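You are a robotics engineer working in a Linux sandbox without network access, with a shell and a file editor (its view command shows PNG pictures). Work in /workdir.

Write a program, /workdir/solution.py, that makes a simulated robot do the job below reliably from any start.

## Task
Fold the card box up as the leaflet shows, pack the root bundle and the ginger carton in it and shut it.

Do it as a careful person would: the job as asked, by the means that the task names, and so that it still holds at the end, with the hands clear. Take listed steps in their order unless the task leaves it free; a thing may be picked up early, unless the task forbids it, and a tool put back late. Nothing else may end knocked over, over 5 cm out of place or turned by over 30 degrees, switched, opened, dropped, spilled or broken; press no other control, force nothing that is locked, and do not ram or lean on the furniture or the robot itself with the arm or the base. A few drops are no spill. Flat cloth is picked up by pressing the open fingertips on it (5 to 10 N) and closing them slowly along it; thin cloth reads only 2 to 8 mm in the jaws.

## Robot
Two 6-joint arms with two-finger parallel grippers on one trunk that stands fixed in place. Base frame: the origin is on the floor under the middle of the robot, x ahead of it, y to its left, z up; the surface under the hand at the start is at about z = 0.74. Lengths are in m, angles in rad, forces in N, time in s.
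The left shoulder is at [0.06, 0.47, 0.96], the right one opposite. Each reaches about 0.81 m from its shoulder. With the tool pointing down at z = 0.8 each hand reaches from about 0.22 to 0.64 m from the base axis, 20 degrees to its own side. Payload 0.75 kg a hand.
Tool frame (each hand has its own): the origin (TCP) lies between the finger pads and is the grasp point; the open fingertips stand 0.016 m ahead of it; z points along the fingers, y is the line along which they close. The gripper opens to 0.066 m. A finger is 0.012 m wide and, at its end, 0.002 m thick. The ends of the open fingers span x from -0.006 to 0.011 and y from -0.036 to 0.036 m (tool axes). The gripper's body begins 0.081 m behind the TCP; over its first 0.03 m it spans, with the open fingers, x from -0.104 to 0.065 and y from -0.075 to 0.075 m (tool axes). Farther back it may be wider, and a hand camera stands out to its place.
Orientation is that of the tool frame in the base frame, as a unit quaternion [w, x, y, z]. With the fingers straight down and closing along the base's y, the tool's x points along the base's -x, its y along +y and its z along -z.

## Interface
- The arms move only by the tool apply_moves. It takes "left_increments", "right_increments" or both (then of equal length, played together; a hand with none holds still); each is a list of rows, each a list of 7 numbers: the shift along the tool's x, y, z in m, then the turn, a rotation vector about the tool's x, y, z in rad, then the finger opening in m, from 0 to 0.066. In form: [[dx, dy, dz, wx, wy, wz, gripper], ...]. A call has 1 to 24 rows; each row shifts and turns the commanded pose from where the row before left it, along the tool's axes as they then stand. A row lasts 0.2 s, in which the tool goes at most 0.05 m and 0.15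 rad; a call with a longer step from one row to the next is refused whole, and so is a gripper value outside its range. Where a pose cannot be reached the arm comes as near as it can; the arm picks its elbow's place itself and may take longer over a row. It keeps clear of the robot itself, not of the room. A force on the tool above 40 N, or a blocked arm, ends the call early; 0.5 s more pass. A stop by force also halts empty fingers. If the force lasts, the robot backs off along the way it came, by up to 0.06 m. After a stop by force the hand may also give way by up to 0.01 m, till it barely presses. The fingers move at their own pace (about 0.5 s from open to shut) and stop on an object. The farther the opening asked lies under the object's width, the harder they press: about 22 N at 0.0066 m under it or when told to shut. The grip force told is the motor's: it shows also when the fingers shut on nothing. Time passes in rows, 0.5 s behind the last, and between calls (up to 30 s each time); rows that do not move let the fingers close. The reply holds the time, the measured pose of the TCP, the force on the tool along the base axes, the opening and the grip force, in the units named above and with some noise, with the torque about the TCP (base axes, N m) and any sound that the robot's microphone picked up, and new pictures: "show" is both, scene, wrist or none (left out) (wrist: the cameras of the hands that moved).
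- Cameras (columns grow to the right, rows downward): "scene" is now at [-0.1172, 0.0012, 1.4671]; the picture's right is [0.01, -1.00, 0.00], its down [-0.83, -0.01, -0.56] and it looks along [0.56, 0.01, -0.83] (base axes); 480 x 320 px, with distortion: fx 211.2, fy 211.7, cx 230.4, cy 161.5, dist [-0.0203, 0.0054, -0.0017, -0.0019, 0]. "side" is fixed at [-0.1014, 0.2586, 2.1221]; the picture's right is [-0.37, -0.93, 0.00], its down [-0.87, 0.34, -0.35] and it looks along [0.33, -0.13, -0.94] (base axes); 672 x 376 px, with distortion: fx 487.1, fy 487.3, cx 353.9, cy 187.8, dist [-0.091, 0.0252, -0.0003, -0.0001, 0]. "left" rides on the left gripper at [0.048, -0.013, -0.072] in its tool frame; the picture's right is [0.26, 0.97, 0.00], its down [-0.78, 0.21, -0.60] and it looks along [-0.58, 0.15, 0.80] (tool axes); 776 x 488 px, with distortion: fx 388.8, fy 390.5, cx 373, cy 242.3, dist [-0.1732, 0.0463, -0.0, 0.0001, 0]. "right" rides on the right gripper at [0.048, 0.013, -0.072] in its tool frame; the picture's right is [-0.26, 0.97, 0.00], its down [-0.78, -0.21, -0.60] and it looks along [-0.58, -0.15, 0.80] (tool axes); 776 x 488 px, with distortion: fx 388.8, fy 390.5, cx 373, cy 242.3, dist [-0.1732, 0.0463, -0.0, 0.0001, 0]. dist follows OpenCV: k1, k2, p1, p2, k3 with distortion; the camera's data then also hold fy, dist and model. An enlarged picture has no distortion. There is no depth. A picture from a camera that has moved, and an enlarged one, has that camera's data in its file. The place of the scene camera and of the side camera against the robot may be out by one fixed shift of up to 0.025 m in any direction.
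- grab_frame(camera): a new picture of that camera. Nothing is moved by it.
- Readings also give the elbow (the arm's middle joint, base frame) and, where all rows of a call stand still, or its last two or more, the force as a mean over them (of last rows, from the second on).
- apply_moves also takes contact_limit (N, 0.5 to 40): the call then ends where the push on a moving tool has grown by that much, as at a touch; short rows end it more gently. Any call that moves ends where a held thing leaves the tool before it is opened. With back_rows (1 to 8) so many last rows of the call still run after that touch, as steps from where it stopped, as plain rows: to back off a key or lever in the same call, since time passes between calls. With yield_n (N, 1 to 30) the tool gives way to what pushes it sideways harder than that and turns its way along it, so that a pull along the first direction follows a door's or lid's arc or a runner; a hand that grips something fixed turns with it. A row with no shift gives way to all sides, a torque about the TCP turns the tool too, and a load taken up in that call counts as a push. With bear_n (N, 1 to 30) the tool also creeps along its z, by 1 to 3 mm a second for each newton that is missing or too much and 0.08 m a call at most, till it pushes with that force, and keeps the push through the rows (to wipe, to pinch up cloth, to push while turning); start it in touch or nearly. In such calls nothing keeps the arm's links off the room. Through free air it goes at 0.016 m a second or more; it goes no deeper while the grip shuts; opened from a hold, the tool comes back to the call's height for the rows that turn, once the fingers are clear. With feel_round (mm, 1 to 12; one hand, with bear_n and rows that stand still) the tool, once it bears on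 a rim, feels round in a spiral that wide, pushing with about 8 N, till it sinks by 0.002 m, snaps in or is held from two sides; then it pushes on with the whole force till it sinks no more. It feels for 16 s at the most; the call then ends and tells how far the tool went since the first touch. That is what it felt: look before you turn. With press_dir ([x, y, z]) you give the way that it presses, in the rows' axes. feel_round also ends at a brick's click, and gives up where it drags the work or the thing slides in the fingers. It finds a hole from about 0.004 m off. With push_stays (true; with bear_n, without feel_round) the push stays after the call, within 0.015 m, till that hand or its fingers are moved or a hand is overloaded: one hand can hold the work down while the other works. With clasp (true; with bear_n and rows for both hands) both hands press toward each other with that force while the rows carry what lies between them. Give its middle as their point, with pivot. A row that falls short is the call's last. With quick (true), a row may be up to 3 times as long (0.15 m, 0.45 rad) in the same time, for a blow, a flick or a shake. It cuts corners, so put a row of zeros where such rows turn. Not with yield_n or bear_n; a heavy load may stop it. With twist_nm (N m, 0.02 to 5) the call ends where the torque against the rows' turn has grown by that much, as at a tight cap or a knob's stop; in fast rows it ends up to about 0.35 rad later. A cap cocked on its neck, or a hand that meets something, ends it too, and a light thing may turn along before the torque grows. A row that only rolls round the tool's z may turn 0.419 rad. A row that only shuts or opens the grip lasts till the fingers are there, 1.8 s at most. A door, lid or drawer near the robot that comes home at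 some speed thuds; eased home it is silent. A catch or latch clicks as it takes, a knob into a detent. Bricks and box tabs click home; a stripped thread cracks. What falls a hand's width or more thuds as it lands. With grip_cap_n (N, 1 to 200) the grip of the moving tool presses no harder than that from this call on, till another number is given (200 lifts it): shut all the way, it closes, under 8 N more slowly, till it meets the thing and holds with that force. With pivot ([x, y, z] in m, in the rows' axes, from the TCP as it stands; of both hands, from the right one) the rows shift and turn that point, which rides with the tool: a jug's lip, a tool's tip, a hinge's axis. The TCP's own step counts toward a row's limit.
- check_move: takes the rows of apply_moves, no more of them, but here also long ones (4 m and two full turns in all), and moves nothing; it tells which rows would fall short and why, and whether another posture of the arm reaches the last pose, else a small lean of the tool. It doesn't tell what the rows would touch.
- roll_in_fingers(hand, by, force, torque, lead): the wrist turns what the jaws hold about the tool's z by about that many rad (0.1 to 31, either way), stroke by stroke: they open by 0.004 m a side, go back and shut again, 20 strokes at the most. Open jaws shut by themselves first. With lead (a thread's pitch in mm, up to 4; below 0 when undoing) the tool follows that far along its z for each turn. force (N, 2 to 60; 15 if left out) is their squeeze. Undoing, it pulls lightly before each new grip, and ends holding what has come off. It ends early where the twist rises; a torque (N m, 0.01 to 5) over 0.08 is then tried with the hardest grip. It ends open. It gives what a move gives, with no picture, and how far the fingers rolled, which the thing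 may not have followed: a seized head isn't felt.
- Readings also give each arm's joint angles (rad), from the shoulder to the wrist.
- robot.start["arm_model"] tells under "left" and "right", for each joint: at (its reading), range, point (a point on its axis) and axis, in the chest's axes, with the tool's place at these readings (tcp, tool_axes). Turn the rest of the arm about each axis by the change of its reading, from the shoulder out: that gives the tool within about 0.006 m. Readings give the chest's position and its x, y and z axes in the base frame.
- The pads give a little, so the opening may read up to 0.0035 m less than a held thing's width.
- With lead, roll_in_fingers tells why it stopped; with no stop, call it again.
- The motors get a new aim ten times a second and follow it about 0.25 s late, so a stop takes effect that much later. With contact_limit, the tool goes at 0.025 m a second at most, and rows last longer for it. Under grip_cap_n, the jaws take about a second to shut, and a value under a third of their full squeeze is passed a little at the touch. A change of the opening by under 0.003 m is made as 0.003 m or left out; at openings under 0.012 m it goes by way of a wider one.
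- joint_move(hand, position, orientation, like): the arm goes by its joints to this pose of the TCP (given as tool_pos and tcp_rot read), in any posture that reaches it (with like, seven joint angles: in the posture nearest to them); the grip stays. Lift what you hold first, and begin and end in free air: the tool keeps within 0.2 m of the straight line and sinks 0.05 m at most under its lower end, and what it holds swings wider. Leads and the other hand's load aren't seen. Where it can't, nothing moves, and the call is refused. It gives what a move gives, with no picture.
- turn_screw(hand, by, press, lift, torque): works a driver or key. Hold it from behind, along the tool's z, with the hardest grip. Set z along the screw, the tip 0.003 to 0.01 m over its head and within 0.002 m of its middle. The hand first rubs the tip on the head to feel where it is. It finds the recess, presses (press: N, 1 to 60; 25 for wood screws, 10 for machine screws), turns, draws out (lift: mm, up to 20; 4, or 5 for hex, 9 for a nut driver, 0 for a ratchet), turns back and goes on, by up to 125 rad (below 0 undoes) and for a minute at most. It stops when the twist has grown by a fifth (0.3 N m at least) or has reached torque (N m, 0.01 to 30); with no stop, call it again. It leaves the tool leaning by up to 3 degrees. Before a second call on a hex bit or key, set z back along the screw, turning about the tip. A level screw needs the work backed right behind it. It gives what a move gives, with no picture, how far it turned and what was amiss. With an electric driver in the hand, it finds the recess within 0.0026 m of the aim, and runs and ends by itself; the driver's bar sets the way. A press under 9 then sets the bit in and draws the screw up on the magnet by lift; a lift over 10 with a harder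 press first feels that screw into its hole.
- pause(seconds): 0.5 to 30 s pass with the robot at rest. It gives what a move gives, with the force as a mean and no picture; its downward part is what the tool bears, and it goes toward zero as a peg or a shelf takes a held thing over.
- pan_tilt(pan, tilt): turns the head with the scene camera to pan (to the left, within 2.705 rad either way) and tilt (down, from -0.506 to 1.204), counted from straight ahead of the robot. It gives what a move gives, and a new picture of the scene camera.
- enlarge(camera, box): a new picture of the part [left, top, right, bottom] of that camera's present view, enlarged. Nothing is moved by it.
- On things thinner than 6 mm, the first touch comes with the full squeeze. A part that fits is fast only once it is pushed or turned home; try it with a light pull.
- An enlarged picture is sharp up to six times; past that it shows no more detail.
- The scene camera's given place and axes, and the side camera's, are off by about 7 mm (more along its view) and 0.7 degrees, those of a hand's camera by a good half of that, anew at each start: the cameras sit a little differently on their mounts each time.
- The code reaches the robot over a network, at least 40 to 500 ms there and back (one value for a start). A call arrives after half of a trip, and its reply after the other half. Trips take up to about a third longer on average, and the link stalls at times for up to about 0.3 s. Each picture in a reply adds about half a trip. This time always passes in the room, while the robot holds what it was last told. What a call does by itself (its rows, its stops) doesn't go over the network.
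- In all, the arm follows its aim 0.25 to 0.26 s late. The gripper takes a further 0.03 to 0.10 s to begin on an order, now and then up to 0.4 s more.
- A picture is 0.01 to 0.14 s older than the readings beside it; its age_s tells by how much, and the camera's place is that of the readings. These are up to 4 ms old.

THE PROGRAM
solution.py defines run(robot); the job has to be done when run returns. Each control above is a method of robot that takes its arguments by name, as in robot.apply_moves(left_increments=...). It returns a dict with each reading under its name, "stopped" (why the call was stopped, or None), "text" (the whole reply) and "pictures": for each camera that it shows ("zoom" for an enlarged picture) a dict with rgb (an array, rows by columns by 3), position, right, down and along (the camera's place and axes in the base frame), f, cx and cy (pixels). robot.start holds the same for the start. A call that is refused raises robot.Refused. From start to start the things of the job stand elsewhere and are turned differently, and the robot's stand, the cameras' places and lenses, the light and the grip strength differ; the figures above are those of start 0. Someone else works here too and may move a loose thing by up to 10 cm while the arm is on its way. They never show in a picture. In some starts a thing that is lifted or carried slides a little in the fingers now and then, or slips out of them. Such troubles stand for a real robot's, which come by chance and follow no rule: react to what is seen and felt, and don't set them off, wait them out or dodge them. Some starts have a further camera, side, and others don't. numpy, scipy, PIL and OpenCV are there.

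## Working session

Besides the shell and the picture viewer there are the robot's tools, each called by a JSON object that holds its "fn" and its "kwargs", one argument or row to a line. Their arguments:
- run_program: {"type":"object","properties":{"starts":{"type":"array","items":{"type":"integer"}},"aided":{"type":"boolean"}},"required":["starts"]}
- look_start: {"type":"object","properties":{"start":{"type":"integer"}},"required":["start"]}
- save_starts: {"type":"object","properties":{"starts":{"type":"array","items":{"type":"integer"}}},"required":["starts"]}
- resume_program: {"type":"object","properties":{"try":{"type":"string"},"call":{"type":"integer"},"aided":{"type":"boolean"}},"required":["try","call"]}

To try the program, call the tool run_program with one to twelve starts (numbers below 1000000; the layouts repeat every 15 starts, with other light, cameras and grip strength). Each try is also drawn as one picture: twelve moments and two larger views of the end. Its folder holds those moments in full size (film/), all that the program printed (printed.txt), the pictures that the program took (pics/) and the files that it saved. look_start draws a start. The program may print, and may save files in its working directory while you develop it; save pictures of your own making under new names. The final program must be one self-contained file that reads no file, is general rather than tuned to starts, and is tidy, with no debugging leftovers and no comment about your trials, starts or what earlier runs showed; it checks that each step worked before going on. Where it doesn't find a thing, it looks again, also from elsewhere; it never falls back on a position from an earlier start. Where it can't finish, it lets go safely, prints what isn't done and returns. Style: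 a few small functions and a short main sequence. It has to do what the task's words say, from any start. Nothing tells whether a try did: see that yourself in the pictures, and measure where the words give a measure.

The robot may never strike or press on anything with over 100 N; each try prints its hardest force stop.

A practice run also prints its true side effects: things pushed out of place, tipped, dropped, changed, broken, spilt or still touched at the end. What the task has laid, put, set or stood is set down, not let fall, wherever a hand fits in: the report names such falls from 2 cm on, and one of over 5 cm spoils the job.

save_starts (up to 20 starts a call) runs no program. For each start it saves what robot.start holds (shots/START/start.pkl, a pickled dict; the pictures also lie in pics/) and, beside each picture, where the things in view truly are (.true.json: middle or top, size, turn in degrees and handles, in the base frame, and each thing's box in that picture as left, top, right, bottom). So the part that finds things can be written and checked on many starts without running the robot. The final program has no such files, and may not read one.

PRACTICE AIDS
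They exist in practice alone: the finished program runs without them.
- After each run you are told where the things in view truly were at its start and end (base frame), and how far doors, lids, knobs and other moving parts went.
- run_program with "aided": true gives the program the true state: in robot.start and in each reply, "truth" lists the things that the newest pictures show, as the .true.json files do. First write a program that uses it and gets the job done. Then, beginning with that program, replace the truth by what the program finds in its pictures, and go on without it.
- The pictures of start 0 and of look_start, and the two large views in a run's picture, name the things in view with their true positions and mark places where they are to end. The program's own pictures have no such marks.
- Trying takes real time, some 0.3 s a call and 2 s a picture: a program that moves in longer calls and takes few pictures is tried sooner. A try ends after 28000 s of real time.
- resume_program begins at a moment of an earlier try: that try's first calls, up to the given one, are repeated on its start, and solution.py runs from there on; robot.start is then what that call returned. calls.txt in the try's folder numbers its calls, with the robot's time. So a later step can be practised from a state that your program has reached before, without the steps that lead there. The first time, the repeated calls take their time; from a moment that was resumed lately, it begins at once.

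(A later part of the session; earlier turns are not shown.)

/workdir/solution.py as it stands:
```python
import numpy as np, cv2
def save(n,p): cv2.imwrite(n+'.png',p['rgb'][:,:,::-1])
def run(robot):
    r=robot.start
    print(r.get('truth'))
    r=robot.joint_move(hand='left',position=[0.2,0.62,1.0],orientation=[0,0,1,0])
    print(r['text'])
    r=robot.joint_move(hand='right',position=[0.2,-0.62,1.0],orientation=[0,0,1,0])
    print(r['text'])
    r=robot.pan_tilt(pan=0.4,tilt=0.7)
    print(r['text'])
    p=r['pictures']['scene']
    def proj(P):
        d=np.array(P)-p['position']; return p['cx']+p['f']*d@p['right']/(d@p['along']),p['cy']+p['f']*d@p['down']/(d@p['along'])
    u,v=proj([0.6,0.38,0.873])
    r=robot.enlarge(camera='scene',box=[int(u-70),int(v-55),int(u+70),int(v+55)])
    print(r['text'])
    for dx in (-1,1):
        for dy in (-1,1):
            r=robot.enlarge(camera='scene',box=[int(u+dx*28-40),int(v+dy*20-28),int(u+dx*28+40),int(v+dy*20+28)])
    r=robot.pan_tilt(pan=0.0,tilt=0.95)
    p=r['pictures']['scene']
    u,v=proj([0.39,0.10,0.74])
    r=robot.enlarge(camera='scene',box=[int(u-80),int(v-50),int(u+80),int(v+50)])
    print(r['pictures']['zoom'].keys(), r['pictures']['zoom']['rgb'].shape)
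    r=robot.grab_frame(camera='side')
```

```bash
cd /workdir; ls -R runs/002_start14; cat runs/002_start14/calls.txt; python3 - <<'E'
import cv2,glob,numpy as np
fs=sorted(glob.glob('/workdir/runs/002_start14/pics/*zoom*.png'))
print([(f,cv2.imread(f).shape) for f in fs])
E
```

```text
runs/002_start14:
calls.txt
film
film.png
pics
printed.txt
solution.py

runs/002_start14/film:
00_0s.png
01_0s.png
02_6s.png
03_6s.png
04_6s.png
05_6s.png
06_8s.png
07_8s.png
08_8s.png
09_8s.png
10_9s.png
11_9s.png

runs/002_start14/pics:
000_left.json
000_left.png
000_right.json
000_right.png
000_scene.json
000_scene.png
000_side.json
000_side.png
003_scene.json
003_scene.png
004_zoom.json
004_zoom.png
005_zoom.json
005_zoom.png
006_zoom.json
006_zoom.png
007_zoom.json
007_zoom.png
008_zoom.json
008_zoom.png
009_scene.json
009_scene.png
010_zoom.json
010_zoom.png
011_side.json
011_side.png
1 2.1 s joint_move
2 4.9 s joint_move
3 6.2 s pan_tilt
4 6.4 s enlarge
5 6.5 s enlarge
6 6.6 s enlarge
7 6.8 s enlarge
8 6.9 s enlarge
9 8.3 s pan_tilt
10 8.6 s enlarge
11 8.7 s grab_frame
[('/workdir/runs/002_start14/pics/004_zoom.png', (320, 480, 3)), ('/workdir/runs/002_start14/pics/005_zoom.png', (320, 480, 3)), ('/workdir/runs/002_start14/pics/006_zoom.png', (320, 480, 3)), ('/workdir/runs/002_start14/pics/007_zoom.png', (320, 480, 3)), ('/workdir/runs/002_start14/pics/008_zoom.png', (320, 480, 3)), ('/workdir/runs/002_start14/pics/010_zoom.png', (320, 480, 3))]
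```

View /workdir/runs/002_start14/film.png

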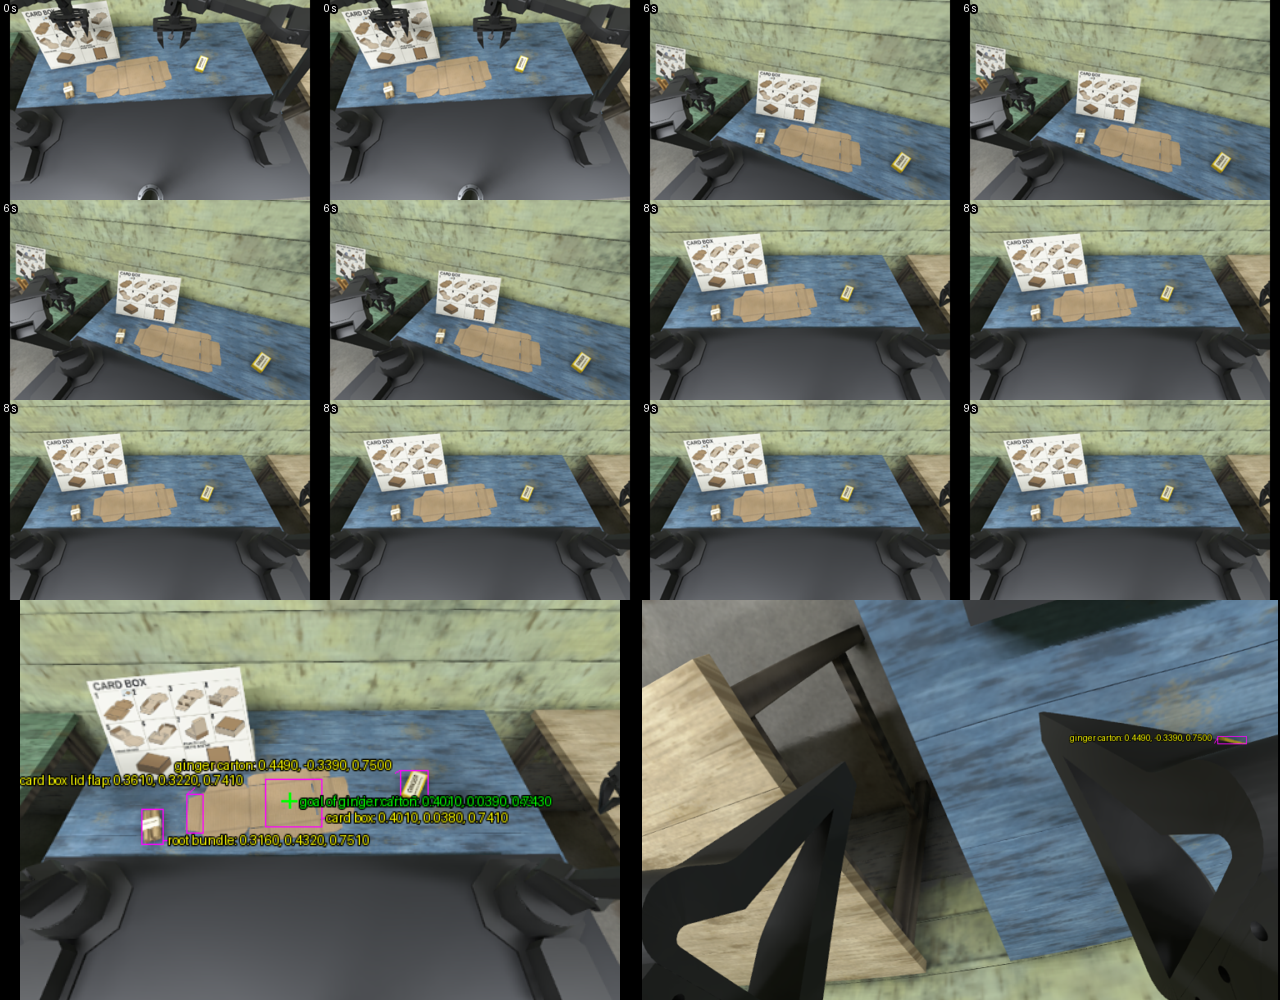

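```bash
cd /workdir; python3 - <<'E'
import cv2,glob,numpy as np
d='/workdir/runs/002_start14/pics/'
I=[cv2.resize(cv2.imread(d+f'{i:03d}_zoom.png'),None,fx=2,fy=2,interpolation=cv2.INTER_CUBIC) for i in (5,7,6,8,4,10)]
cv2.imwrite('/tmp/a.png',np.vstack([np.hstack(I[0:2]),np.hstack(I[2:4]),np.hstack(I[4:6])]))
E
```

```text
(no output)
```

View /tmp/a.png

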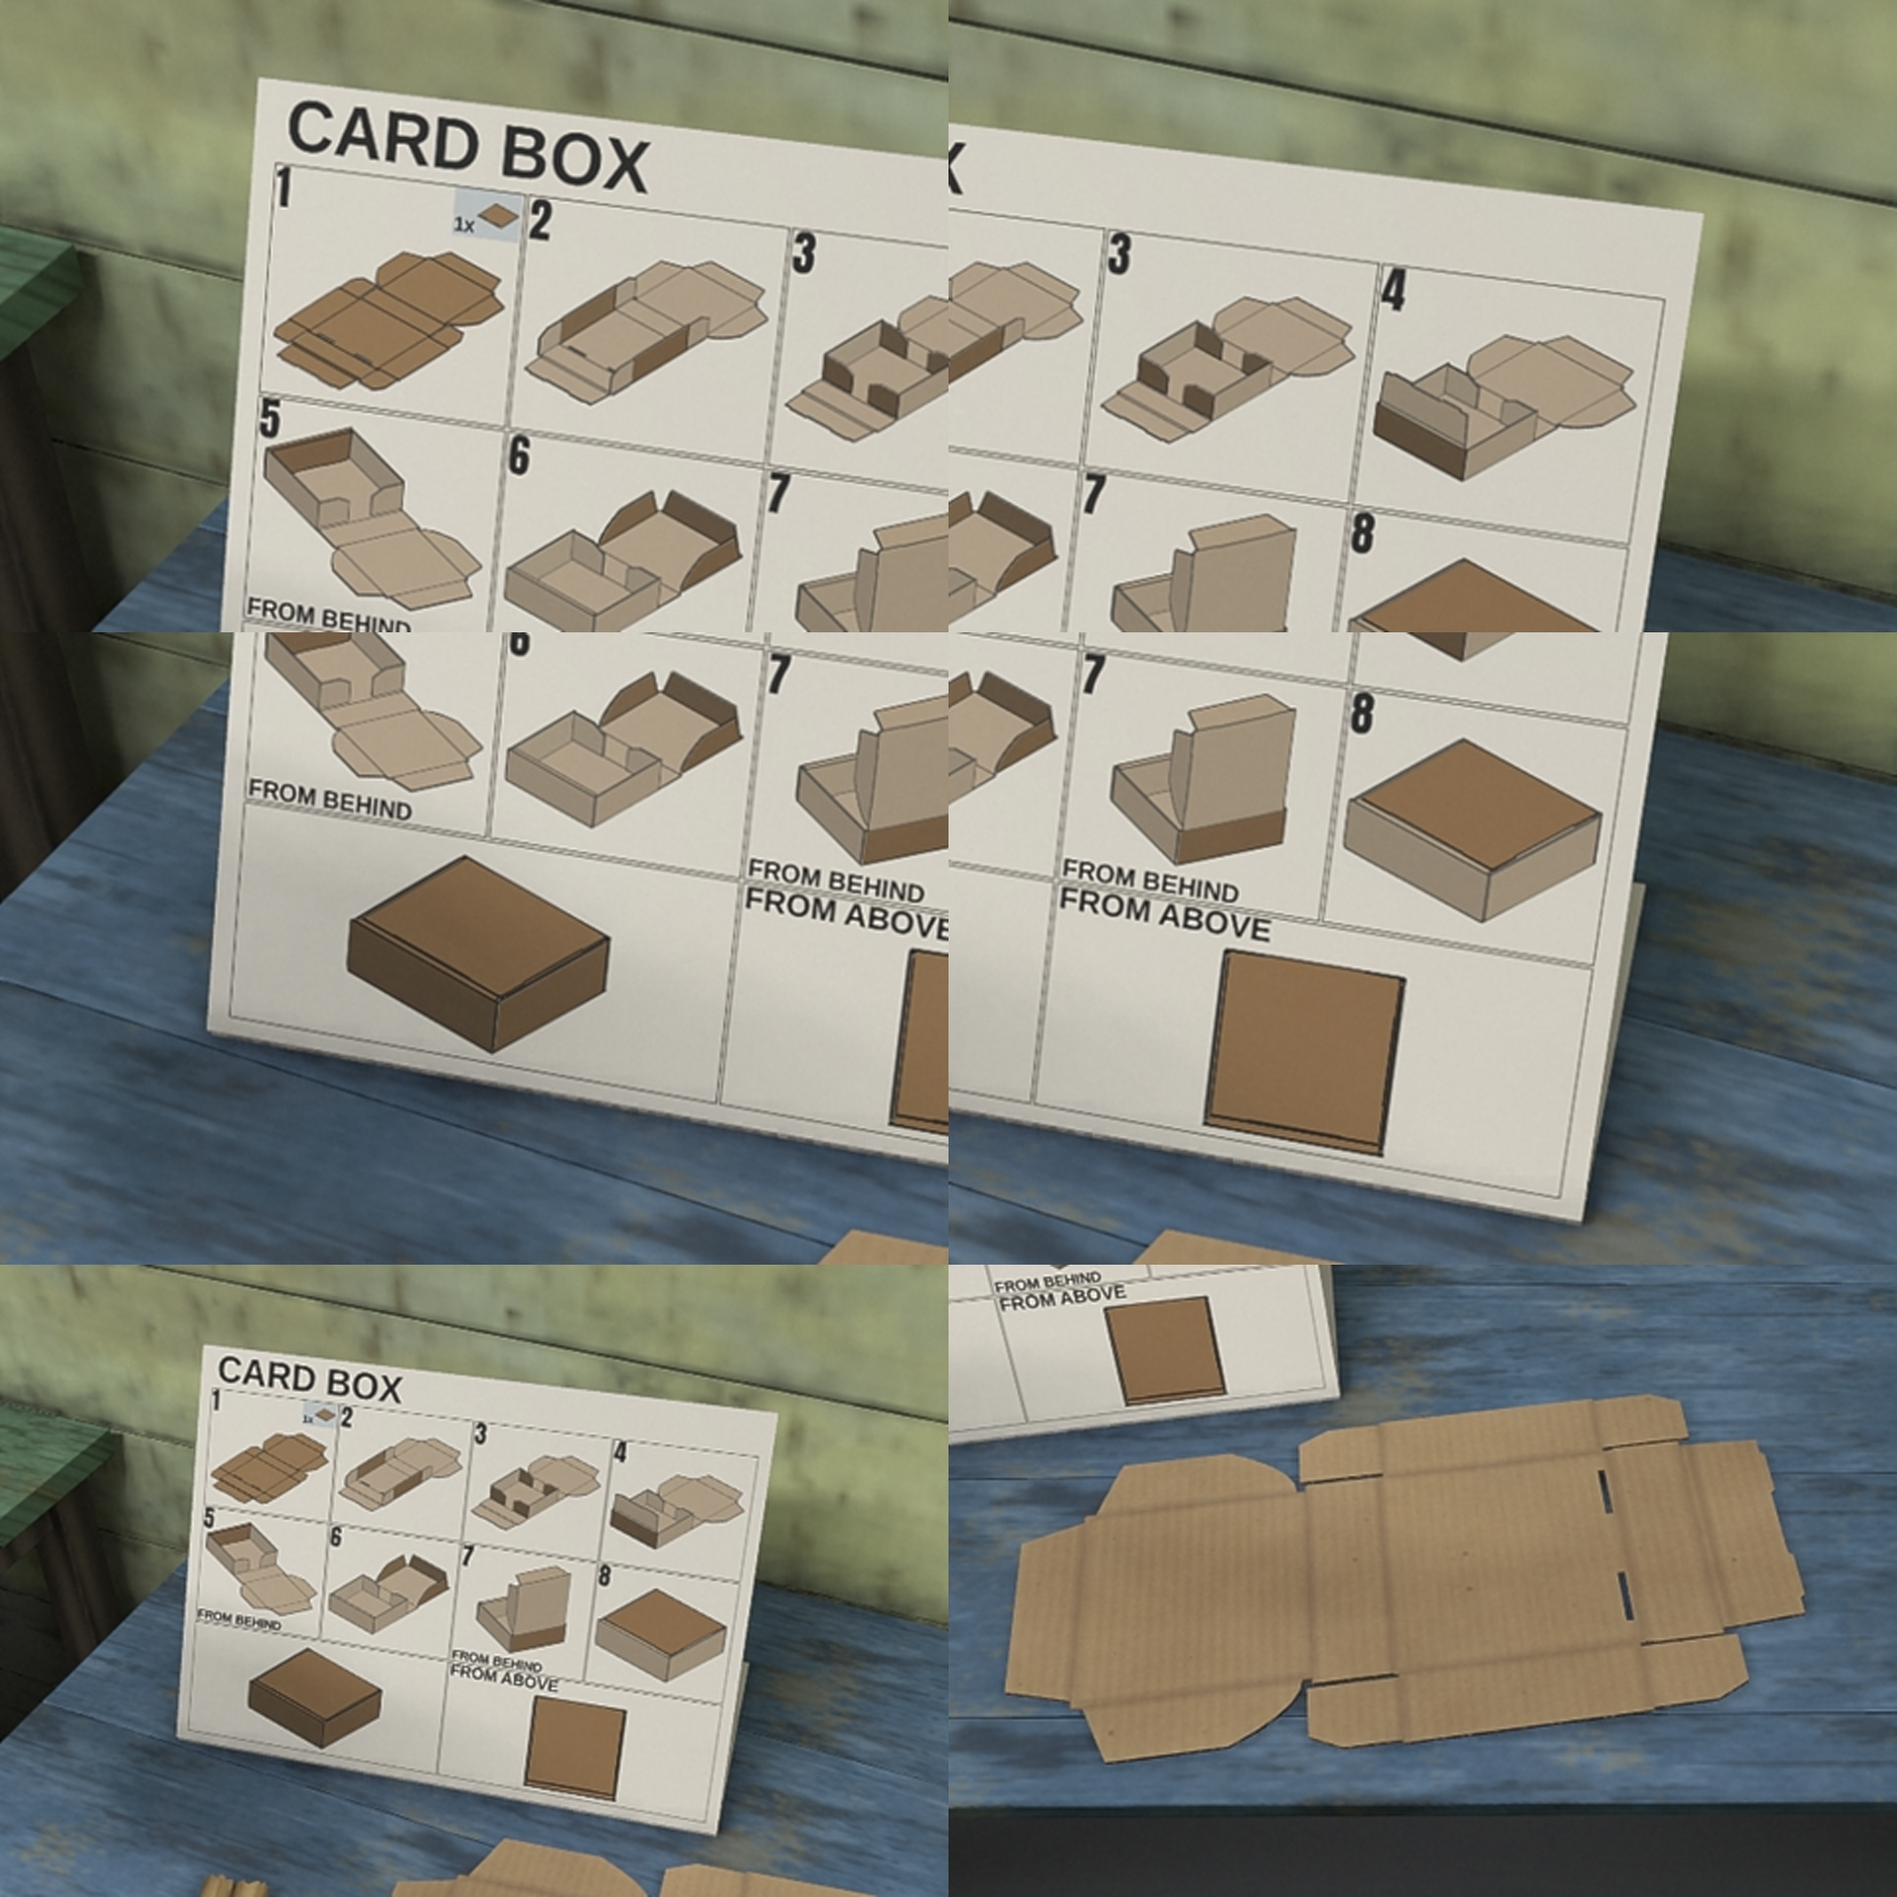

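```bash
cd /workdir; mkdir -p dev; cat > dev/geom.py <<'E'
import json,glob,numpy as np
from collections import defaultdict
from scipy.optimize import least_squares
S=[]
for s in range(15):
    T={}
    for f in glob.glob(f'/workdir/shots/{s}/pics/*.true.json'):
        for t in json.load(open(f))['things']:
            T[t['name']]=t
    S.append(T)
pts=defaultdict(list)
poses=[[*T['card box']['centre'][:2],np.radians(T['card box']['yaw'])] for T in S]
for it in range(20):
    pts=defaultdict(list)
    obs=[]
    for T,p in zip(S,poses):
        c,s=np.cos(p[2]),np.sin(p[2]); R=np.array([[c,-s],[s,c]])
        o={}
        for n,t in T.items():
            if not n.startswith('card box'): continue
            for k in ('centre','pivot','handles','top'):
                if k in t:
                    v=np.array(t[k]).reshape(-1)[:2]
                    o[(n,k)]=v
                    pts[(n,k)].append(R.T@(v-p[:2]))
        obs.append(o)
    M={k:np.mean(v,0) for k,v in pts.items()}
    for i,o in enumerate(obs):
        A=np.array([M[k] for k in o]);B=np.array([o[k] for k in o])
        def f(p):
            c,s=np.cos(p[2]),np.sin(p[2]); R=np.array([[c,-s],[s,c]])
            return (A@R.T+p[:2]-B).ravel()
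        poses[i]=least_squares(f,poses[i]).x
for k in sorted(M): print(k,np.round(M[k]*1000,1),len(pts[k]),np.round(np.std(pts[k],0)*1000,2))
print(np.round(poses,4).tolist())
json.dump(np.array(poses).tolist(),open('/workdir/dev/poses.json','w'))
E
python3 dev/geom.py; cat runs/002_start14/pics/010_zoom.json; cat runs/002_start14/pics/009_scene.json
```

```text
('card box', 'centre') [-0. -0.] 15 [0.23 0.34]
('card box back wall', 'centre') [-1.000e-01  1.008e+02] 15 [0.29 0.34]
('card box back wall', 'pivot') [-0.  76.7] 15 [0.21 0.4 ]
('card box front wall', 'centre') [ 1.000e-01 -1.008e+02] 15 [0.26 0.27]
('card box front wall', 'pivot') [ -0.  -76.7] 15 [0.28 0.22]
('card box inner wall', 'centre') [-1.000e-01 -1.552e+02] 12 [0.27 0.27]
('card box inner wall', 'handles') [ 1.000e-01 -1.706e+02] 12 [0.29 0.29]
('card box inner wall', 'pivot') [  -0.2 -131.3] 12 [0.22 0.24]
('card box inside', 'top') [0.2 1.7] 15 [0.31 0.27]
('card box left back ear', 'centre') [-100.3  100.4] 10 [0.28 0.26]
('card box left back ear', 'handles') [-90.5 120.8] 10 [0.23 0.3 ]
('card box left back ear', 'pivot') [-101.    73.3] 10 [0.28 0.2 ]
('card box left front ear', 'centre') [-100.6 -102.3] 13 [0.28 0.24]
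('card box left front ear', 'handles') [ -90.7 -125.1] 13 [0.26 0.24]
('card box left front ear', 'pivot') [-101.4  -73.1] 13 [0.24 0.31]
('card box left lid wing', 'centre') [-90.2 199.4] 11 [0.28 0.23]
('card box left lid wing', 'handles') [-103.9  210.5] 11 [0.17 0.25]
('card box left lid wing', 'pivot') [-71.9 196.4] 11 [0.23 0.21]
('card box left side', 'centre') [-1.006e+02  1.000e-01] 15 [0.38 0.28]
('card box left side', 'pivot') [-76.4  -0. ] 15 [0.31 0.32]
('card box lid', 'centre') [ -0.  196.4] 14 [0.27 0.25]
('card box lid', 'pivot') [1.000e-01 1.247e+02] 14 [0.24 0.24]
('card box lid flap', 'centre') [1.00e-01 2.87e+02] 11 [0.39 0.24]
('card box lid flap', 'handles') [  0.  299.6] 11 [0.2  0.26]
('card box lid flap', 'pivot') [-1.000e-01  2.678e+02] 11 [0.25 0.2 ]
('card box right back ear', 'centre') [100.4 100.3] 13 [0.24 0.26]
('card box right back ear', 'handles') [ 96.3 120.8] 13 [0.28 0.28]
('card box right back ear', 'pivot') [101.3  73.2] 13 [0.34 0.31]
('card box right front ear', 'centre') [ 100.5 -102.3] 11 [0.24 0.26]
('card box right front ear', 'handles') [  96.2 -125. ] 11 [0.26 0.26]
('card box right front ear', 'pivot') [101.4 -73.1] 11 [0.29 0.26]
('card box right lid wing', 'centre') [ 90.4 199.3] 13 [0.34 0.26]
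('card box right lid wing', 'handles') [104.1 210.4] 13 [0.25 0.33]
('card box right lid wing', 'pivot') [ 72.  196.5] 13 [0.29 0.3 ]
('card box right side', 'centre') [1.008e+02 1.000e-01] 11 [0.27 0.3 ]
('card box right side', 'pivot') [76.6  0.1] 11 [0.26 0.22]
('card box wall top', 'centre') [   0.2 -128.1] 13 [0.32 0.18]
('card box wall top', 'pivot') [ 1.000e-01 -1.246e+02] 13 [0.27 0.26]
[[0.3407, -0.0447, -0.5969], [0.3442, -0.1724, -0.3172], [0.4988, 0.013, 0.1635], [0.3115, -0.0053, -1.2592], [0.3906, -0.0459, 2.5963], [0.3473, 0.0747, -0.0994], [0.3272, 0.0698, -2.615], [0.3783, 0.0896, -2.5255], [0.4029, 0.006, -2.8615], [0.3734, -0.1053, -2.1899], [0.457, -0.0294, -2.8385], [0.377, 0.0643, 0.4491], [0.3428, -0.0028, -1.9276], [0.2852, 0.0938, -1.6909], [0.4013, 0.0376, 0.142]]
{"position": [-0.115, 0.0001, 1.4694], "right": [0.0011, -1.0, 0.0], "down": [-0.8129, -0.0009, -0.5824], "along": [0.5824, 0.0006, -0.8129], "f": 707.3, "cx": 322.0, "cy": 149.1, "age_s": 0.077}{"position": [-0.115, 0.0001, 1.4694], "right": [0.0012, -1.0, 0.0], "down": [-0.8129, -0.001, -0.5824], "along": [0.5824, 0.0007, -0.8129], "f": 236.6, "cx": 230.4, "cy": 161.5, "fy": 237.1, "dist": [-0.0203, 0.0054, -0.0017, -0.0019, 0], "model": "radial", "age_s": 0.096}
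```

```bash
cd /workdir; python3 - <<'E'
import pickle, numpy as np, cv2
ims=[]
for s in (3,5,6,11,12,7):
    d=pickle.load(open(f'shots/{s}/start.pkl','rb'))
    im=d['pictures']['side']['rgb'].copy()
    cv2.putText(im,str(s),(5,20),0,0.7,(255,0,0),2)
    ims.append(im)
M=np.vstack([np.hstack(ims[i*2:i*2+2]) for i in range(3)])
cv2.imwrite('/tmp/a.png',M[:,:,::-1])
E
```

```text
(no output)
```

View /tmp/a.png

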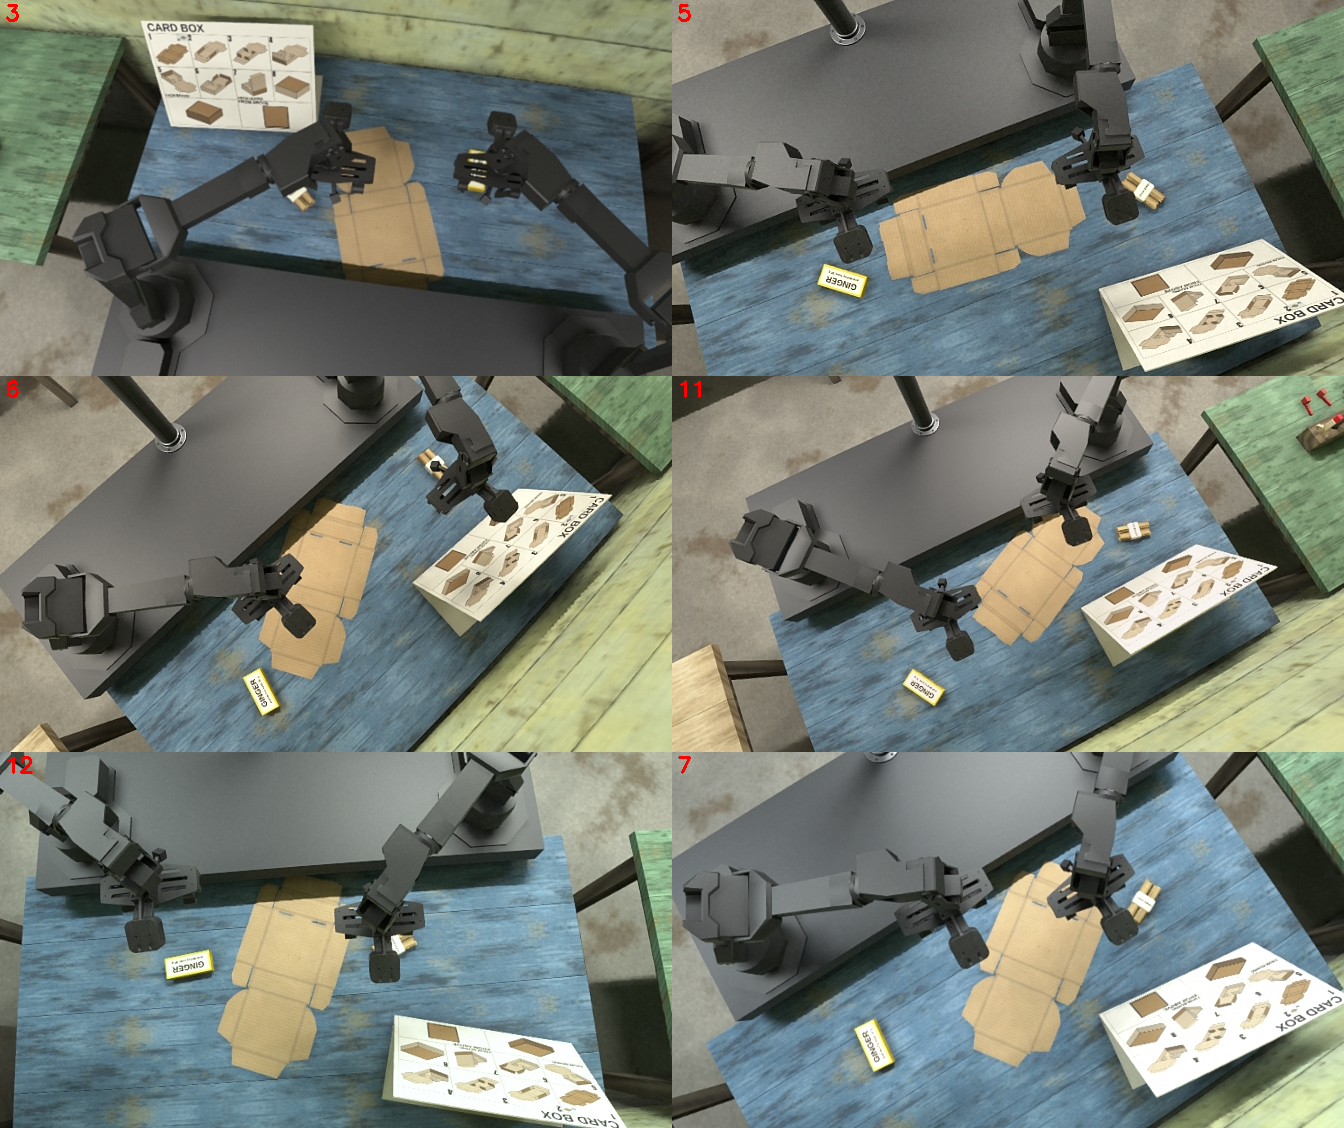

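```bash
cd /workdir; cat > dev/lib0.py <<'E'
import numpy as np, cv2, pickle, os
from scipy.spatial.transform import Rotation as Rot
np.set_printoptions(precision=4,suppress=True,linewidth=160)
A=np.array
def q2R(q): return Rot.from_quat([q[1],q[2],q[3],q[0]]).as_matrix()
def R2q(R):
    q=Rot.from_matrix(R).as_quat(); return [float(q[3]),float(q[0]),float(q[1]),float(q[2])]
def rv(v): return Rot.from_rotvec(v).as_matrix()
def logR(R): return Rot.from_matrix(R).as_rotvec()
def Rz(a): return rv([0,0,np.radians(a)])
def Ry(a): return rv([0,np.radians(a),0])
def Rx(a): return rv([np.radians(a),0,0])
DOWN=np.diag([-1.,1,-1])
def project(p,P):
    d=np.atleast_2d(P)-p['position']
    z=d@p['along']; x=d@p['right']/z; y=d@p['down']/z
    if 'dist' in p:
        k1,k2,p1,p2,k3=p['dist']; r2=x*x+y*y; g=1+k1*r2+k2*r2**2+k3*r2**3
        x,y=x*g+2*p1*x*y+p2*(r2+2*x*x), y*g+p1*(r2+2*y*y)+2*p2*x*y
    return np.stack([p['cx']+p['f']*x,p['cy']+p.get('fy',p['f'])*y],-1)
def rays(p,uv):
    uv=np.atleast_2d(uv).astype(float)
    K=A([[p['f'],0,p['cx']],[0,p.get('fy',p['f']),p['cy']],[0,0,1]])
    n=cv2.undistortPointsIter(uv.reshape(-1,1,2),K,A(p.get('dist',np.zeros(5)),float),None,None,(3,50,1e-9)).reshape(-1,2)
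    return n[:,:1]*p['right']+n[:,1:]*p['down']+p['along']
def on_plane(p,uv,z):
    d=rays(p,uv); return p['position']+d*((z-p['position'][2])/d[:,2])[:,None]
def loadpic(f):
    import json
    p={k:(A(v) if isinstance(v,list) else v) for k,v in json.load(open(f+'.json')).items()}
    p['rgb']=cv2.imread(f+'.png')[:,:,::-1].copy(); return p
class Bot:
    def __init__(s,robot):
        s.robot=robot; s.r=robot.start
        s.cmd={h:s.meas(h) for h in('left','right')}
        s.grip={h:s.r[h+'_gripper_width'] for h in('left','right')}
    def meas(s,h): return A(s.r[h+'_tool_pos']),q2R(s.r[h+'_tcp_rot'])
    def call(s,name,**k):
        s.r=getattr(s.robot,name)(**k); return s.r
    def jm(s,h,p,R,**k):
        s.call('joint_move',hand=h,position=list(map(float,p)),orientation=R2q(R),**k); s.cmd[h]=(A(p,float),R)
    def rows(s,h,path):
        p,R=s.cmd[h]; out=[]
        for q,Q,g in path:
            out.append([*map(float,R.T@(q-p)),*map(float,logR(R.T@Q)),float(np.clip(g,0,0.066))]); p,R=A(q,float),Q
        return out
    def line(s,h,p,R=None,g=None,step=0.03,n=None):
        p0,R0=s.cmd[h]; R=R0 if R is None else R; g=s.grip[h] if g is None else g
        w=logR(R0.T@R)
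        n=n or max(1,int(np.ceil(max(np.linalg.norm(p-p0)/step,np.linalg.norm(w)/0.14))))
        return [(p0+(p-p0)*i/n,R0@rv(w*i/n),g) for i in range(1,n+1)]
    def play(s,paths,**k):
        n=max(len(v) for v in paths.values())
        paths={h:v+[v[-1]]*(n-len(v)) for h,v in paths.items()}
        for i in range(0,n,24):
            a={h+'_increments':s.rows(h,v[i:i+24]) for h,v in paths.items()}
            s.call('apply_moves',**a,**k)
            for h,v in paths.items():
                e=v[i:i+24][-1]; s.cmd[h]=(A(e[0],float),e[1]); s.grip[h]=e[2]
            if s.r['stopped']:
                print('STOP',s.r['stopped']); return False
        return True
    def go(s,h,p,R=None,g=None,step=0.03,n=None,**k):
        return s.play({h:s.line(h,A(p,float),R,g,step,n)},**k)
    def show(s,h,tag=''):
        p,R=s.meas(h); c,C=s.cmd[h]
        print(tag,h[0],'t',s.r['time_s'],'cmd',np.round(c*1000,1),'err',np.round((p-c)*1000,1),'rot',np.round(np.degrees(logR(R@C.T)),1),'F',s.r[h+'_ft_force'],'w',s.r[h+'_gripper_width'])
    def zoom(s,cam,P,half):
        u,v=project(cam,P)[0]
        return s.call('enlarge',camera='scene',box=[float(u-half),float(v-half/1.5),float(u+half),float(v+half/1.5)])['pictures']['zoom']
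    def angles(s):
        return {t['name'][9:]:t['now'] for t in s.r.get('truth',[]) if 'now' in t}
E
cat > dev/e1.py <<'E'
def run(robot):
    b=Bot(robot)
    b.jm('left',[0.25,0.5,1.0],DOWN)
    cam=b.call('pan_tilt',pan=0.0,tilt=0.95)['pictures']['scene']
    al=cam['along']; P=cam['position']+al*0.62
    print(P)
    h='right'
    # tool z along +y (pointing left), x along the line of sight / across it
    z=A([0,1.,0])
    for name,x in (('a',al),('b',-cam['down']),('c',cam['down'])):
        x=x-z*(x@z); x/=np.linalg.norm(x)
        R=np.stack([x,np.cross(z,x),z],1)
        try:
            b.jm(h,P,R)
        except robot.Refused as e:
            print(name,e); continue
        b.show(h,name)
        for g in (0.066,0.0):
            b.go(h,P,R,g=g,n=4); b.show(h,name)
            b.zoom(cam,P-z*0.06,60)
            b.zoom(cam,P-z*0.02,25)
    b.jm(h,[0.35,-0.1,0.9],DOWN); b.show(h)
    for i in range(3):
        b.go(h,[0.35,-0.1,0.9],n=2); b.show(h,'still')
    for p in ([0.35,-0.1,0.8],[0.35,-0.1,0.85],[0.35,-0.05,0.85],[0.35,-0.1,0.85],[0.40,-0.1,0.85],[0.35,-0.1,0.85],[0.352,-0.1,0.85],[0.354,-0.1,0.85],[0.356,-0.1,0.85],[0.358,-0.1,0.85]):
        b.go(h,p); b.show(h)
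    print(b.r['text'])
    b.go(h,[0.35,-0.1,0.85],g=0.0,show='wrist')
    b.go(h,[0.35,-0.1,0.79])
    b.go(h,[0.35,-0.1,0.73],step=0.003,contact_limit=4); b.show(h); print(b.r['text'])
    b.call('apply_moves',right_increments=[[0,0,0,0,0,0,0]]*3); print(b.r['text'])
    b.call('apply_moves',right_increments=[[0,0,-0.02,0,0,0,0]]); print(b.r['text'])
E
cat > dev/mk.sh <<'E'
#!/bin/bash
cd /workdir; cat "$@" > solution.py
E
chmod +x dev/mk.sh; dev/mk.sh dev/lib0.py dev/e1.py
```

```text
(no output)
```

{"fn": "run_program", "kwargs": {
  "starts": [14],
  "aided": true
}}

```text
start 14: the program ran to its end; ended at 47 s after 42 calls; force stops 0; side effects: none; picture: runs/003_start14/film.png
truly, at the start (base frame, m): card box middle [0.401, 0.038, 0.741], turned 8.0 degrees; root bundle middle [0.316, 0.432, 0.751], turned -160.0 degrees; card box inside top [0.401, 0.039, 0.743], turned 8.0 degrees; ginger carton middle [0.449, -0.339, 0.75], turned -29.0 degrees; box leaflet middle [0.6, 0.38, 0.873], turned -81.0 degrees; card box right lid wing middle [0.462, 0.248, 0.741], turned to 0.0 degrees (shut 90.0, open 0.0); card box lid flap middle [0.361, 0.322, 0.741], turned to 0.0 degrees (shut 90.0, open 0.0); card box lid middle [0.374, 0.232, 0.741], turned to 0.0 degrees (shut 90.0, open 0.0); card box right back ear middle [0.487, 0.151, 0.741], turned to 0.0 degrees (shut 90.0, open 0.0); card box left front ear middle [0.316, -0.078, 0.741], turned to -0.0 degrees (shut 90.0, open 0.0); card box inner wall middle [0.423, -0.116, 0.741], turned to 0.0 degrees (shut 90.0, open 0.0); card box wall top middle [0.419, -0.089, 0.741], turned to -0.0 degrees (shut 90.0, open 0.0); card box front wall middle [0.416, -0.062, 0.741],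 turned to -0.0 degrees (shut 90.0, open 0.0); card box back wall middle [0.387, 0.137, 0.741], turned to -0.0 degrees (shut 90.0, open 0.0); card box left lid wing middle [0.284, 0.222, 0.741], turned to 0.0 degrees (shut 90.0, open 0.0); card box left side middle [0.302, 0.023, 0.741], turned to -0.0 degrees (shut 90.0, open 0.0)
truly, at the end (base frame, m): card box middle [0.401, 0.037, 0.741], turned 8.0 degrees; root bundle middle [0.316, 0.432, 0.751], turned -160.0 degrees; card box inside top [0.401, 0.039, 0.743], turned 8.0 degrees; ginger carton middle [0.449, -0.339, 0.75], turned -29.0 degrees; card box left front ear middle [0.316, -0.078, 0.742], turned to -0.0 degrees (shut 90.0, open 0.0); card box wall top middle [0.419, -0.09, 0.742], turned to 0.0 degrees (shut 90.0, open 0.0); card box inner wall middle [0.423, -0.116, 0.742], turned to -0.0 degrees (shut 90.0, open 0.0); card box front wall middle [0.415, -0.062, 0.742], turned to 0.0 degrees (shut 90.0, open 0.0); card box left side middle [0.302, 0.023, 0.742], turned to 0.1 degrees (shut 90.0, open 0.0); card box right front ear middle [0.515, -0.05, 0.742], turned to 0.0 degrees (shut 90.0, open 0.0); card box right side middle [0.501, 0.052, 0.741], turned to -0.0 degrees (shut 90.0, open 0.0); card box left back ear middle [0.288, 0.122, 0.742], turned to -0.0 degrees (shut 90.0, open 0.0); card box back wall middle [0.387, 0.137, 0.741], turned to -0.0 degrees (shut 90.0, open 0.0); card box right back ear middle [0.486, 0.151, 0.741], turned to -0.0 degrees (shut 90.0, open 0.0); card box left lid wing middle [0.284, 0.222, 0.741], turned to 0.0 degrees (shut 90.0, open 0.0); card box lid flap middle [0.361, 0.322, 0.741], turned to -0.0 degrees (shut 90.0, open 0.0)
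truly, parts that move: card box right lid wing turns from 90 (shut) to 0 (open) degrees: 0 at the start, 0 to 0 on the way, 0 at the end; card box lid flap turns from 90 (shut) to 0 (open) degrees: 0 at the start, 0 to 0 on the way, -0 at the end; card box lid turns from 90 (shut) to 0 (open) degrees: 0 at the start, 0 to 0 on the way, 0 at the end; card box right back ear turns from 90 (shut) to 0 (open) degrees: 0 at the start, 0 to 0 on the way, -0 at the end; card box left front ear turns from 90 (shut) to 0 (open) degrees: -0 at the start, -0 to -0 on the way, -0 at the end; card box inner wall turns from 90 (shut) to 0 (open) degrees: 0 at the start, 0 to 0 on the way, -0 at the end; card box wall top turns from 90 (shut) to 0 (open) degrees: -0 at the start, -0 to -0 on the way, 0 at the end; card box front wall turns from 90 (shut) to 0 (open) degrees: -0 at the start, -0 to -0 on the way, 0 at the end
-0.157, -0.531, 0.0, 2.279, 0.002, 1.412, -0.154]
left_elbow: [-0.0388, 0.4542, 1.249]
right_tool_pos: [0.3507, -0.1019, 0.7589]
right_tcp_rot: [-0.002, -0.001, 1.0, -0.004]
right_ft_force: [-1.6, -4.0, 0.6]
right_ft_torque: [0.31, -0.12, -0.04]
right_gripper_width: 0.0
right_gripper_force: 25.9
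right_joint angles: [0.904, 0.705, 0.0, 1.559, -0.002, 0.888, 0.901]
right_elbow: [0.208, -0.282, 1.1499]
right joints allow a turn about the tool's z of: [2.094, -3.84]
chest position: [0.0002, 0.0, 0.9601]
chest axes: [[1.0, 0.0, 0.0], [0.0, 1.0, 0.0], [0.0, 0.0, 1.0]]
head pan, tilt: [0.0, 0.949]
stopped in row 12 (right hand): the force on the tool changed by as much as was asked; the commanded pose now lies on the row's line, as far along as the tool got
time_s: 45.9
left_tool_pos: [0.249, 0.4997, 0.9964]
left_tcp_rot: [-0.008, -0.002, 1.0, -0.003]
left_ft_force: [2.4, -0.5, 1.4]
left_mean force: [1.43, -0.29, 1.51]
left_ft_torque: [0.07, 0.0, -0.01]
left_gripper_width: 0.0659
left_gripper_force: 0.0
left_joint angles: [-0.157, -0.531, 0.0, 2.279, 0.002, 1.412, -0.154]
left_elbow: [-0.0388, 0.4542, 1.249]
right_tool_pos: [0.3508, -0.1019, 0.759]
right_tcp_rot: [-0.002, -0.001, 1.0, -0.004]
right_ft_force: [4.2, 3.6, -0.5]
right_mean force: [0.14, -0.56, -0.07]
right_ft_torque: [-0.05, 0.18, -0.04]
right_gripper_width: 0.0
right_gripper_force: 25.7
right_joint angles: [0.904, 0.703, 0.0, 1.559, -0.002, 0.888, 0.902]
right_elbow: [0.208, -0.282, 1.1499]
right joints allow a turn about the tool's z of: [2.094, -3.84]
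chest position: [0.0002, 0.0, 0.9601]
chest axes: [[1.0, 0.0, 0.0], [0.0, 1.0, 0.0], [0.0, 0.0, 1.0]]
head pan, tilt: [0.0, 0.949]
time_s: 46.7
left_tool_pos: [0.249, 0.4997, 0.9964]
left_tcp_rot: [-0.008, -0.002, 1.0, -0.003]
left_ft_force: [-0.1, -0.1, 0.4]
left_ft_torque: [0.08, 0.01, 0.03]
left_gripper_width: 0.0659
left_gripper_force: 0.0
left_joint angles: [-0.157, -0.531, 0.0, 2.279, 0.002, 1.412, -0.154]
left_elbow: [-0.0388, 0.4542, 1.249]
right_tool_pos: [0.3474, -0.1055, 0.7653]
right_tcp_rot: [-0.009, -0.001, 1.0, -0.013]
right_ft_force: [5.2, 5.9, -8.7]
right_ft_torque: [0.31, -0.13, -0.03]
right_gripper_width: 0.0
right_gripper_force: 25.5
right_joint angles: [0.904, 0.691, 0.0, 1.559, -0.003, 0.925, 0.902]
right_elbow: [0.2069, -0.284, 1.1531]
right joints allow a turn about the tool's z of: [2.094, -3.84]
chest position: [0.0002, 0.0, 0.9601]
chest axes: [[1.0, 0.0, 0.0], [0.0, 1.0, 0.0], [0.0, 0.0, 1.0]]
head pan, tilt: [0.0, 0.949]
```

```bash
cd /workdir; grep -E "cmd|STOP|stopped|^[abc] " runs/003_start14/printed.txt; python3 - <<'E'
import cv2,glob,numpy as np
fs=sorted(glob.glob('/workdir/runs/003_start14/pics/*zoom*.png'))
print(fs)
I=[cv2.imread(f) for f in fs]
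I=[np.clip(255*(i/255.)**0.6,0,255).astype(np.uint8) for i in I]
while len(I)%4: I.append(I[0]*0)
cv2.imwrite('/tmp/a.png',np.vstack([np.hstack(I[i:i+4]) for i in range(0,len(I),4)]))
E
```

```text
a r t 6.8 cmd [245.8  -0.1 965.2] err [ 2.   0.1 -2. ] rot [-0.4  0.1 -0.2] F [2.9, 1.5, 6.5] w 0.0659
a r t 8.2 cmd [245.8  -0.1 965.2] err [ 1.4  0.1 -2.5] rot [-0.4  0.1 -0.2] F [1.2, 1.9, 7.4] w 0.0659
a r t 10.4 cmd [245.8  -0.1 965.2] err [ 0.9 -0.1 -3.2] rot [-0.5  0.2 -0.2] F [2.6, 0.5, 5.1] w 0.0
b r t 12.6 cmd [245.8  -0.1 965.2] err [-0.1 -0.2 -4.2] rot [-0.7  0.4  0. ] F [1.7, 0.9, 3.5] w 0.0
b r t 14.4 cmd [245.8  -0.1 965.2] err [-0.2 -0.4 -4.6] rot [-0.8  0.1  0. ] F [0.4, 0.6, 3.8] w 0.0655
b r t 16.4 cmd [245.8  -0.1 965.2] err [-0.6 -0.5 -4.4] rot [-0.6  0.2  0.1] F [0.5, 1.5, 3.6] w 0.0
c r t 19.8 cmd [245.8  -0.1 965.2] err [-0.3 -0.7 -6.1] rot [-0.9  0.1 -0.2] F [2.2, -0.4, 0.4] w 0.0
c r t 21.6 cmd [245.8  -0.1 965.2] err [-0.7 -0.8 -6.1] rot [-0.8  0.4 -0.1] F [1.2, 2.2, 0.0] w 0.0659
c r t 23.6 cmd [245.8  -0.1 965.2] err [-0.8 -0.8 -5.7] rot [-0.7  0.4  0. ] F [-1.9, -3.2, 5.4] w 0.0
 r t 27.2 cmd [ 350. -100.  900.] err [-2.  -2.4 -6. ] rot [-0.6  0.2 -0.1] F [-11.5, -13.5, -1.6] w 0.0
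still r t 28.2 cmd [ 350. -100.  900.] err [-1.9 -2.4 -5.9] rot [-0.6  0.2 -0.1] F [-8.6, -10.8, -0.9] w 0.0
still r t 29.2 cmd [ 350. -100.  900.] err [-1.8 -2.3 -5.8] rot [-0.6  0.2 -0.1] F [-7.5, -11.2, 0.3] w 0.0
still r t 30.2 cmd [ 350. -100.  900.] err [-1.8 -2.2 -5.8] rot [-0.6  0.2 -0.1] F [-7.4, -9.8, 0.3] w 0.0
 r t 31.6 cmd [ 350. -100.  800.] err [-0.5 -0.8  0.1] rot [-0.3  0.  -0.1] F [2.6, 2.6, 5.1] w 0.0
 r t 32.6 cmd [ 350. -100.  850.] err [ -4.9  -6.4 -23.2] rot [-2.3  1.6 -0.1] F [0.3, -0.3, -7.7] w 0.0
 r t 33.5 cmd [350. -50. 850.] err [-2.  -4.9 -5. ] rot [-0.7  0.2  0. ] F [-11.0, -15.0, -0.4] w 0.0
 r t 34.5 cmd [ 350. -100.  850.] err [ -3.1  -2.9 -21.8] rot [-2.3  1.6  0. ] F [11.1, 14.7, -4.7] w 0.0
 r t 35.6 cmd [ 400. -100.  850.] err [-2.8 -2.2 -5.8] rot [-0.8  0.6 -0.1] F [-13.4, -14.7, 0.6] w 0.0
 r t 36.6 cmd [ 350. -100.  850.] err [  0.1  -4.4 -19.8] rot [-2.2  1.6  0.1] F [12.7, 14.6, -4.2] w 0.0
 r t 37.4 cmd [ 352. -100.  850.] err [ -2.5  -4.7 -19.5] rot [-2.2  1.6  0.1] F [8.4, 10.8, -5.1] w 0.0
 r t 38.2 cmd [ 354. -100.  850.] err [ -3.7  -5.2 -19.3] rot [-2.2  1.6  0. ] F [3.0, 4.2, -6.1] w 0.0
 r t 39.0 cmd [ 356. -100.  850.] err [ -4.   -6.2 -19. ] rot [-2.2  1.6 -0.1] F [-2.7, -3.8, -6.6] w 0.0
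 r t 39.8 cmd [ 358. -100.  850.] err [ -4.5  -5.2 -17.4] rot [-2.1  1.4 -0.1] F [-3.8, -4.4, -5.3] w 0.0
STOP stopped in row 12 (right hand): the force on the tool changed by as much as was asked; the commanded pose now lies on the row's line, as far along as the tool got
 r t 44.7 cmd [ 350. -100.  730.] err [ 0.7 -1.9 28.9] rot [-0.5  0.2  0.1] F [-1.6, -4.0, 0.6] w 0.0
stopped in row 12 (right hand): the force on the tool changed by as much as was asked; the commanded pose now lies on the row's line, as far along as the tool got
['/workdir/runs/003_start14/pics/006_zoom.png', '/workdir/runs/003_start14/pics/007_zoom.png', '/workdir/runs/003_start14/pics/009_zoom.png', '/workdir/runs/003_start14/pics/010_zoom.png', '/workdir/runs/003_start14/pics/014_zoom.png', '/workdir/runs/003_start14/pics/015_zoom.png', '/workdir/runs/003_start14/pics/017_zoom.png', '/workdir/runs/003_start14/pics/018_zoom.png', '/workdir/runs/003_start14/pics/022_zoom.png', '/workdir/runs/003_start14/pics/023_zoom.png', '/workdir/runs/003_start14/pics/025_zoom.png', '/workdir/runs/003_start14/pics/026_zoom.png']
```

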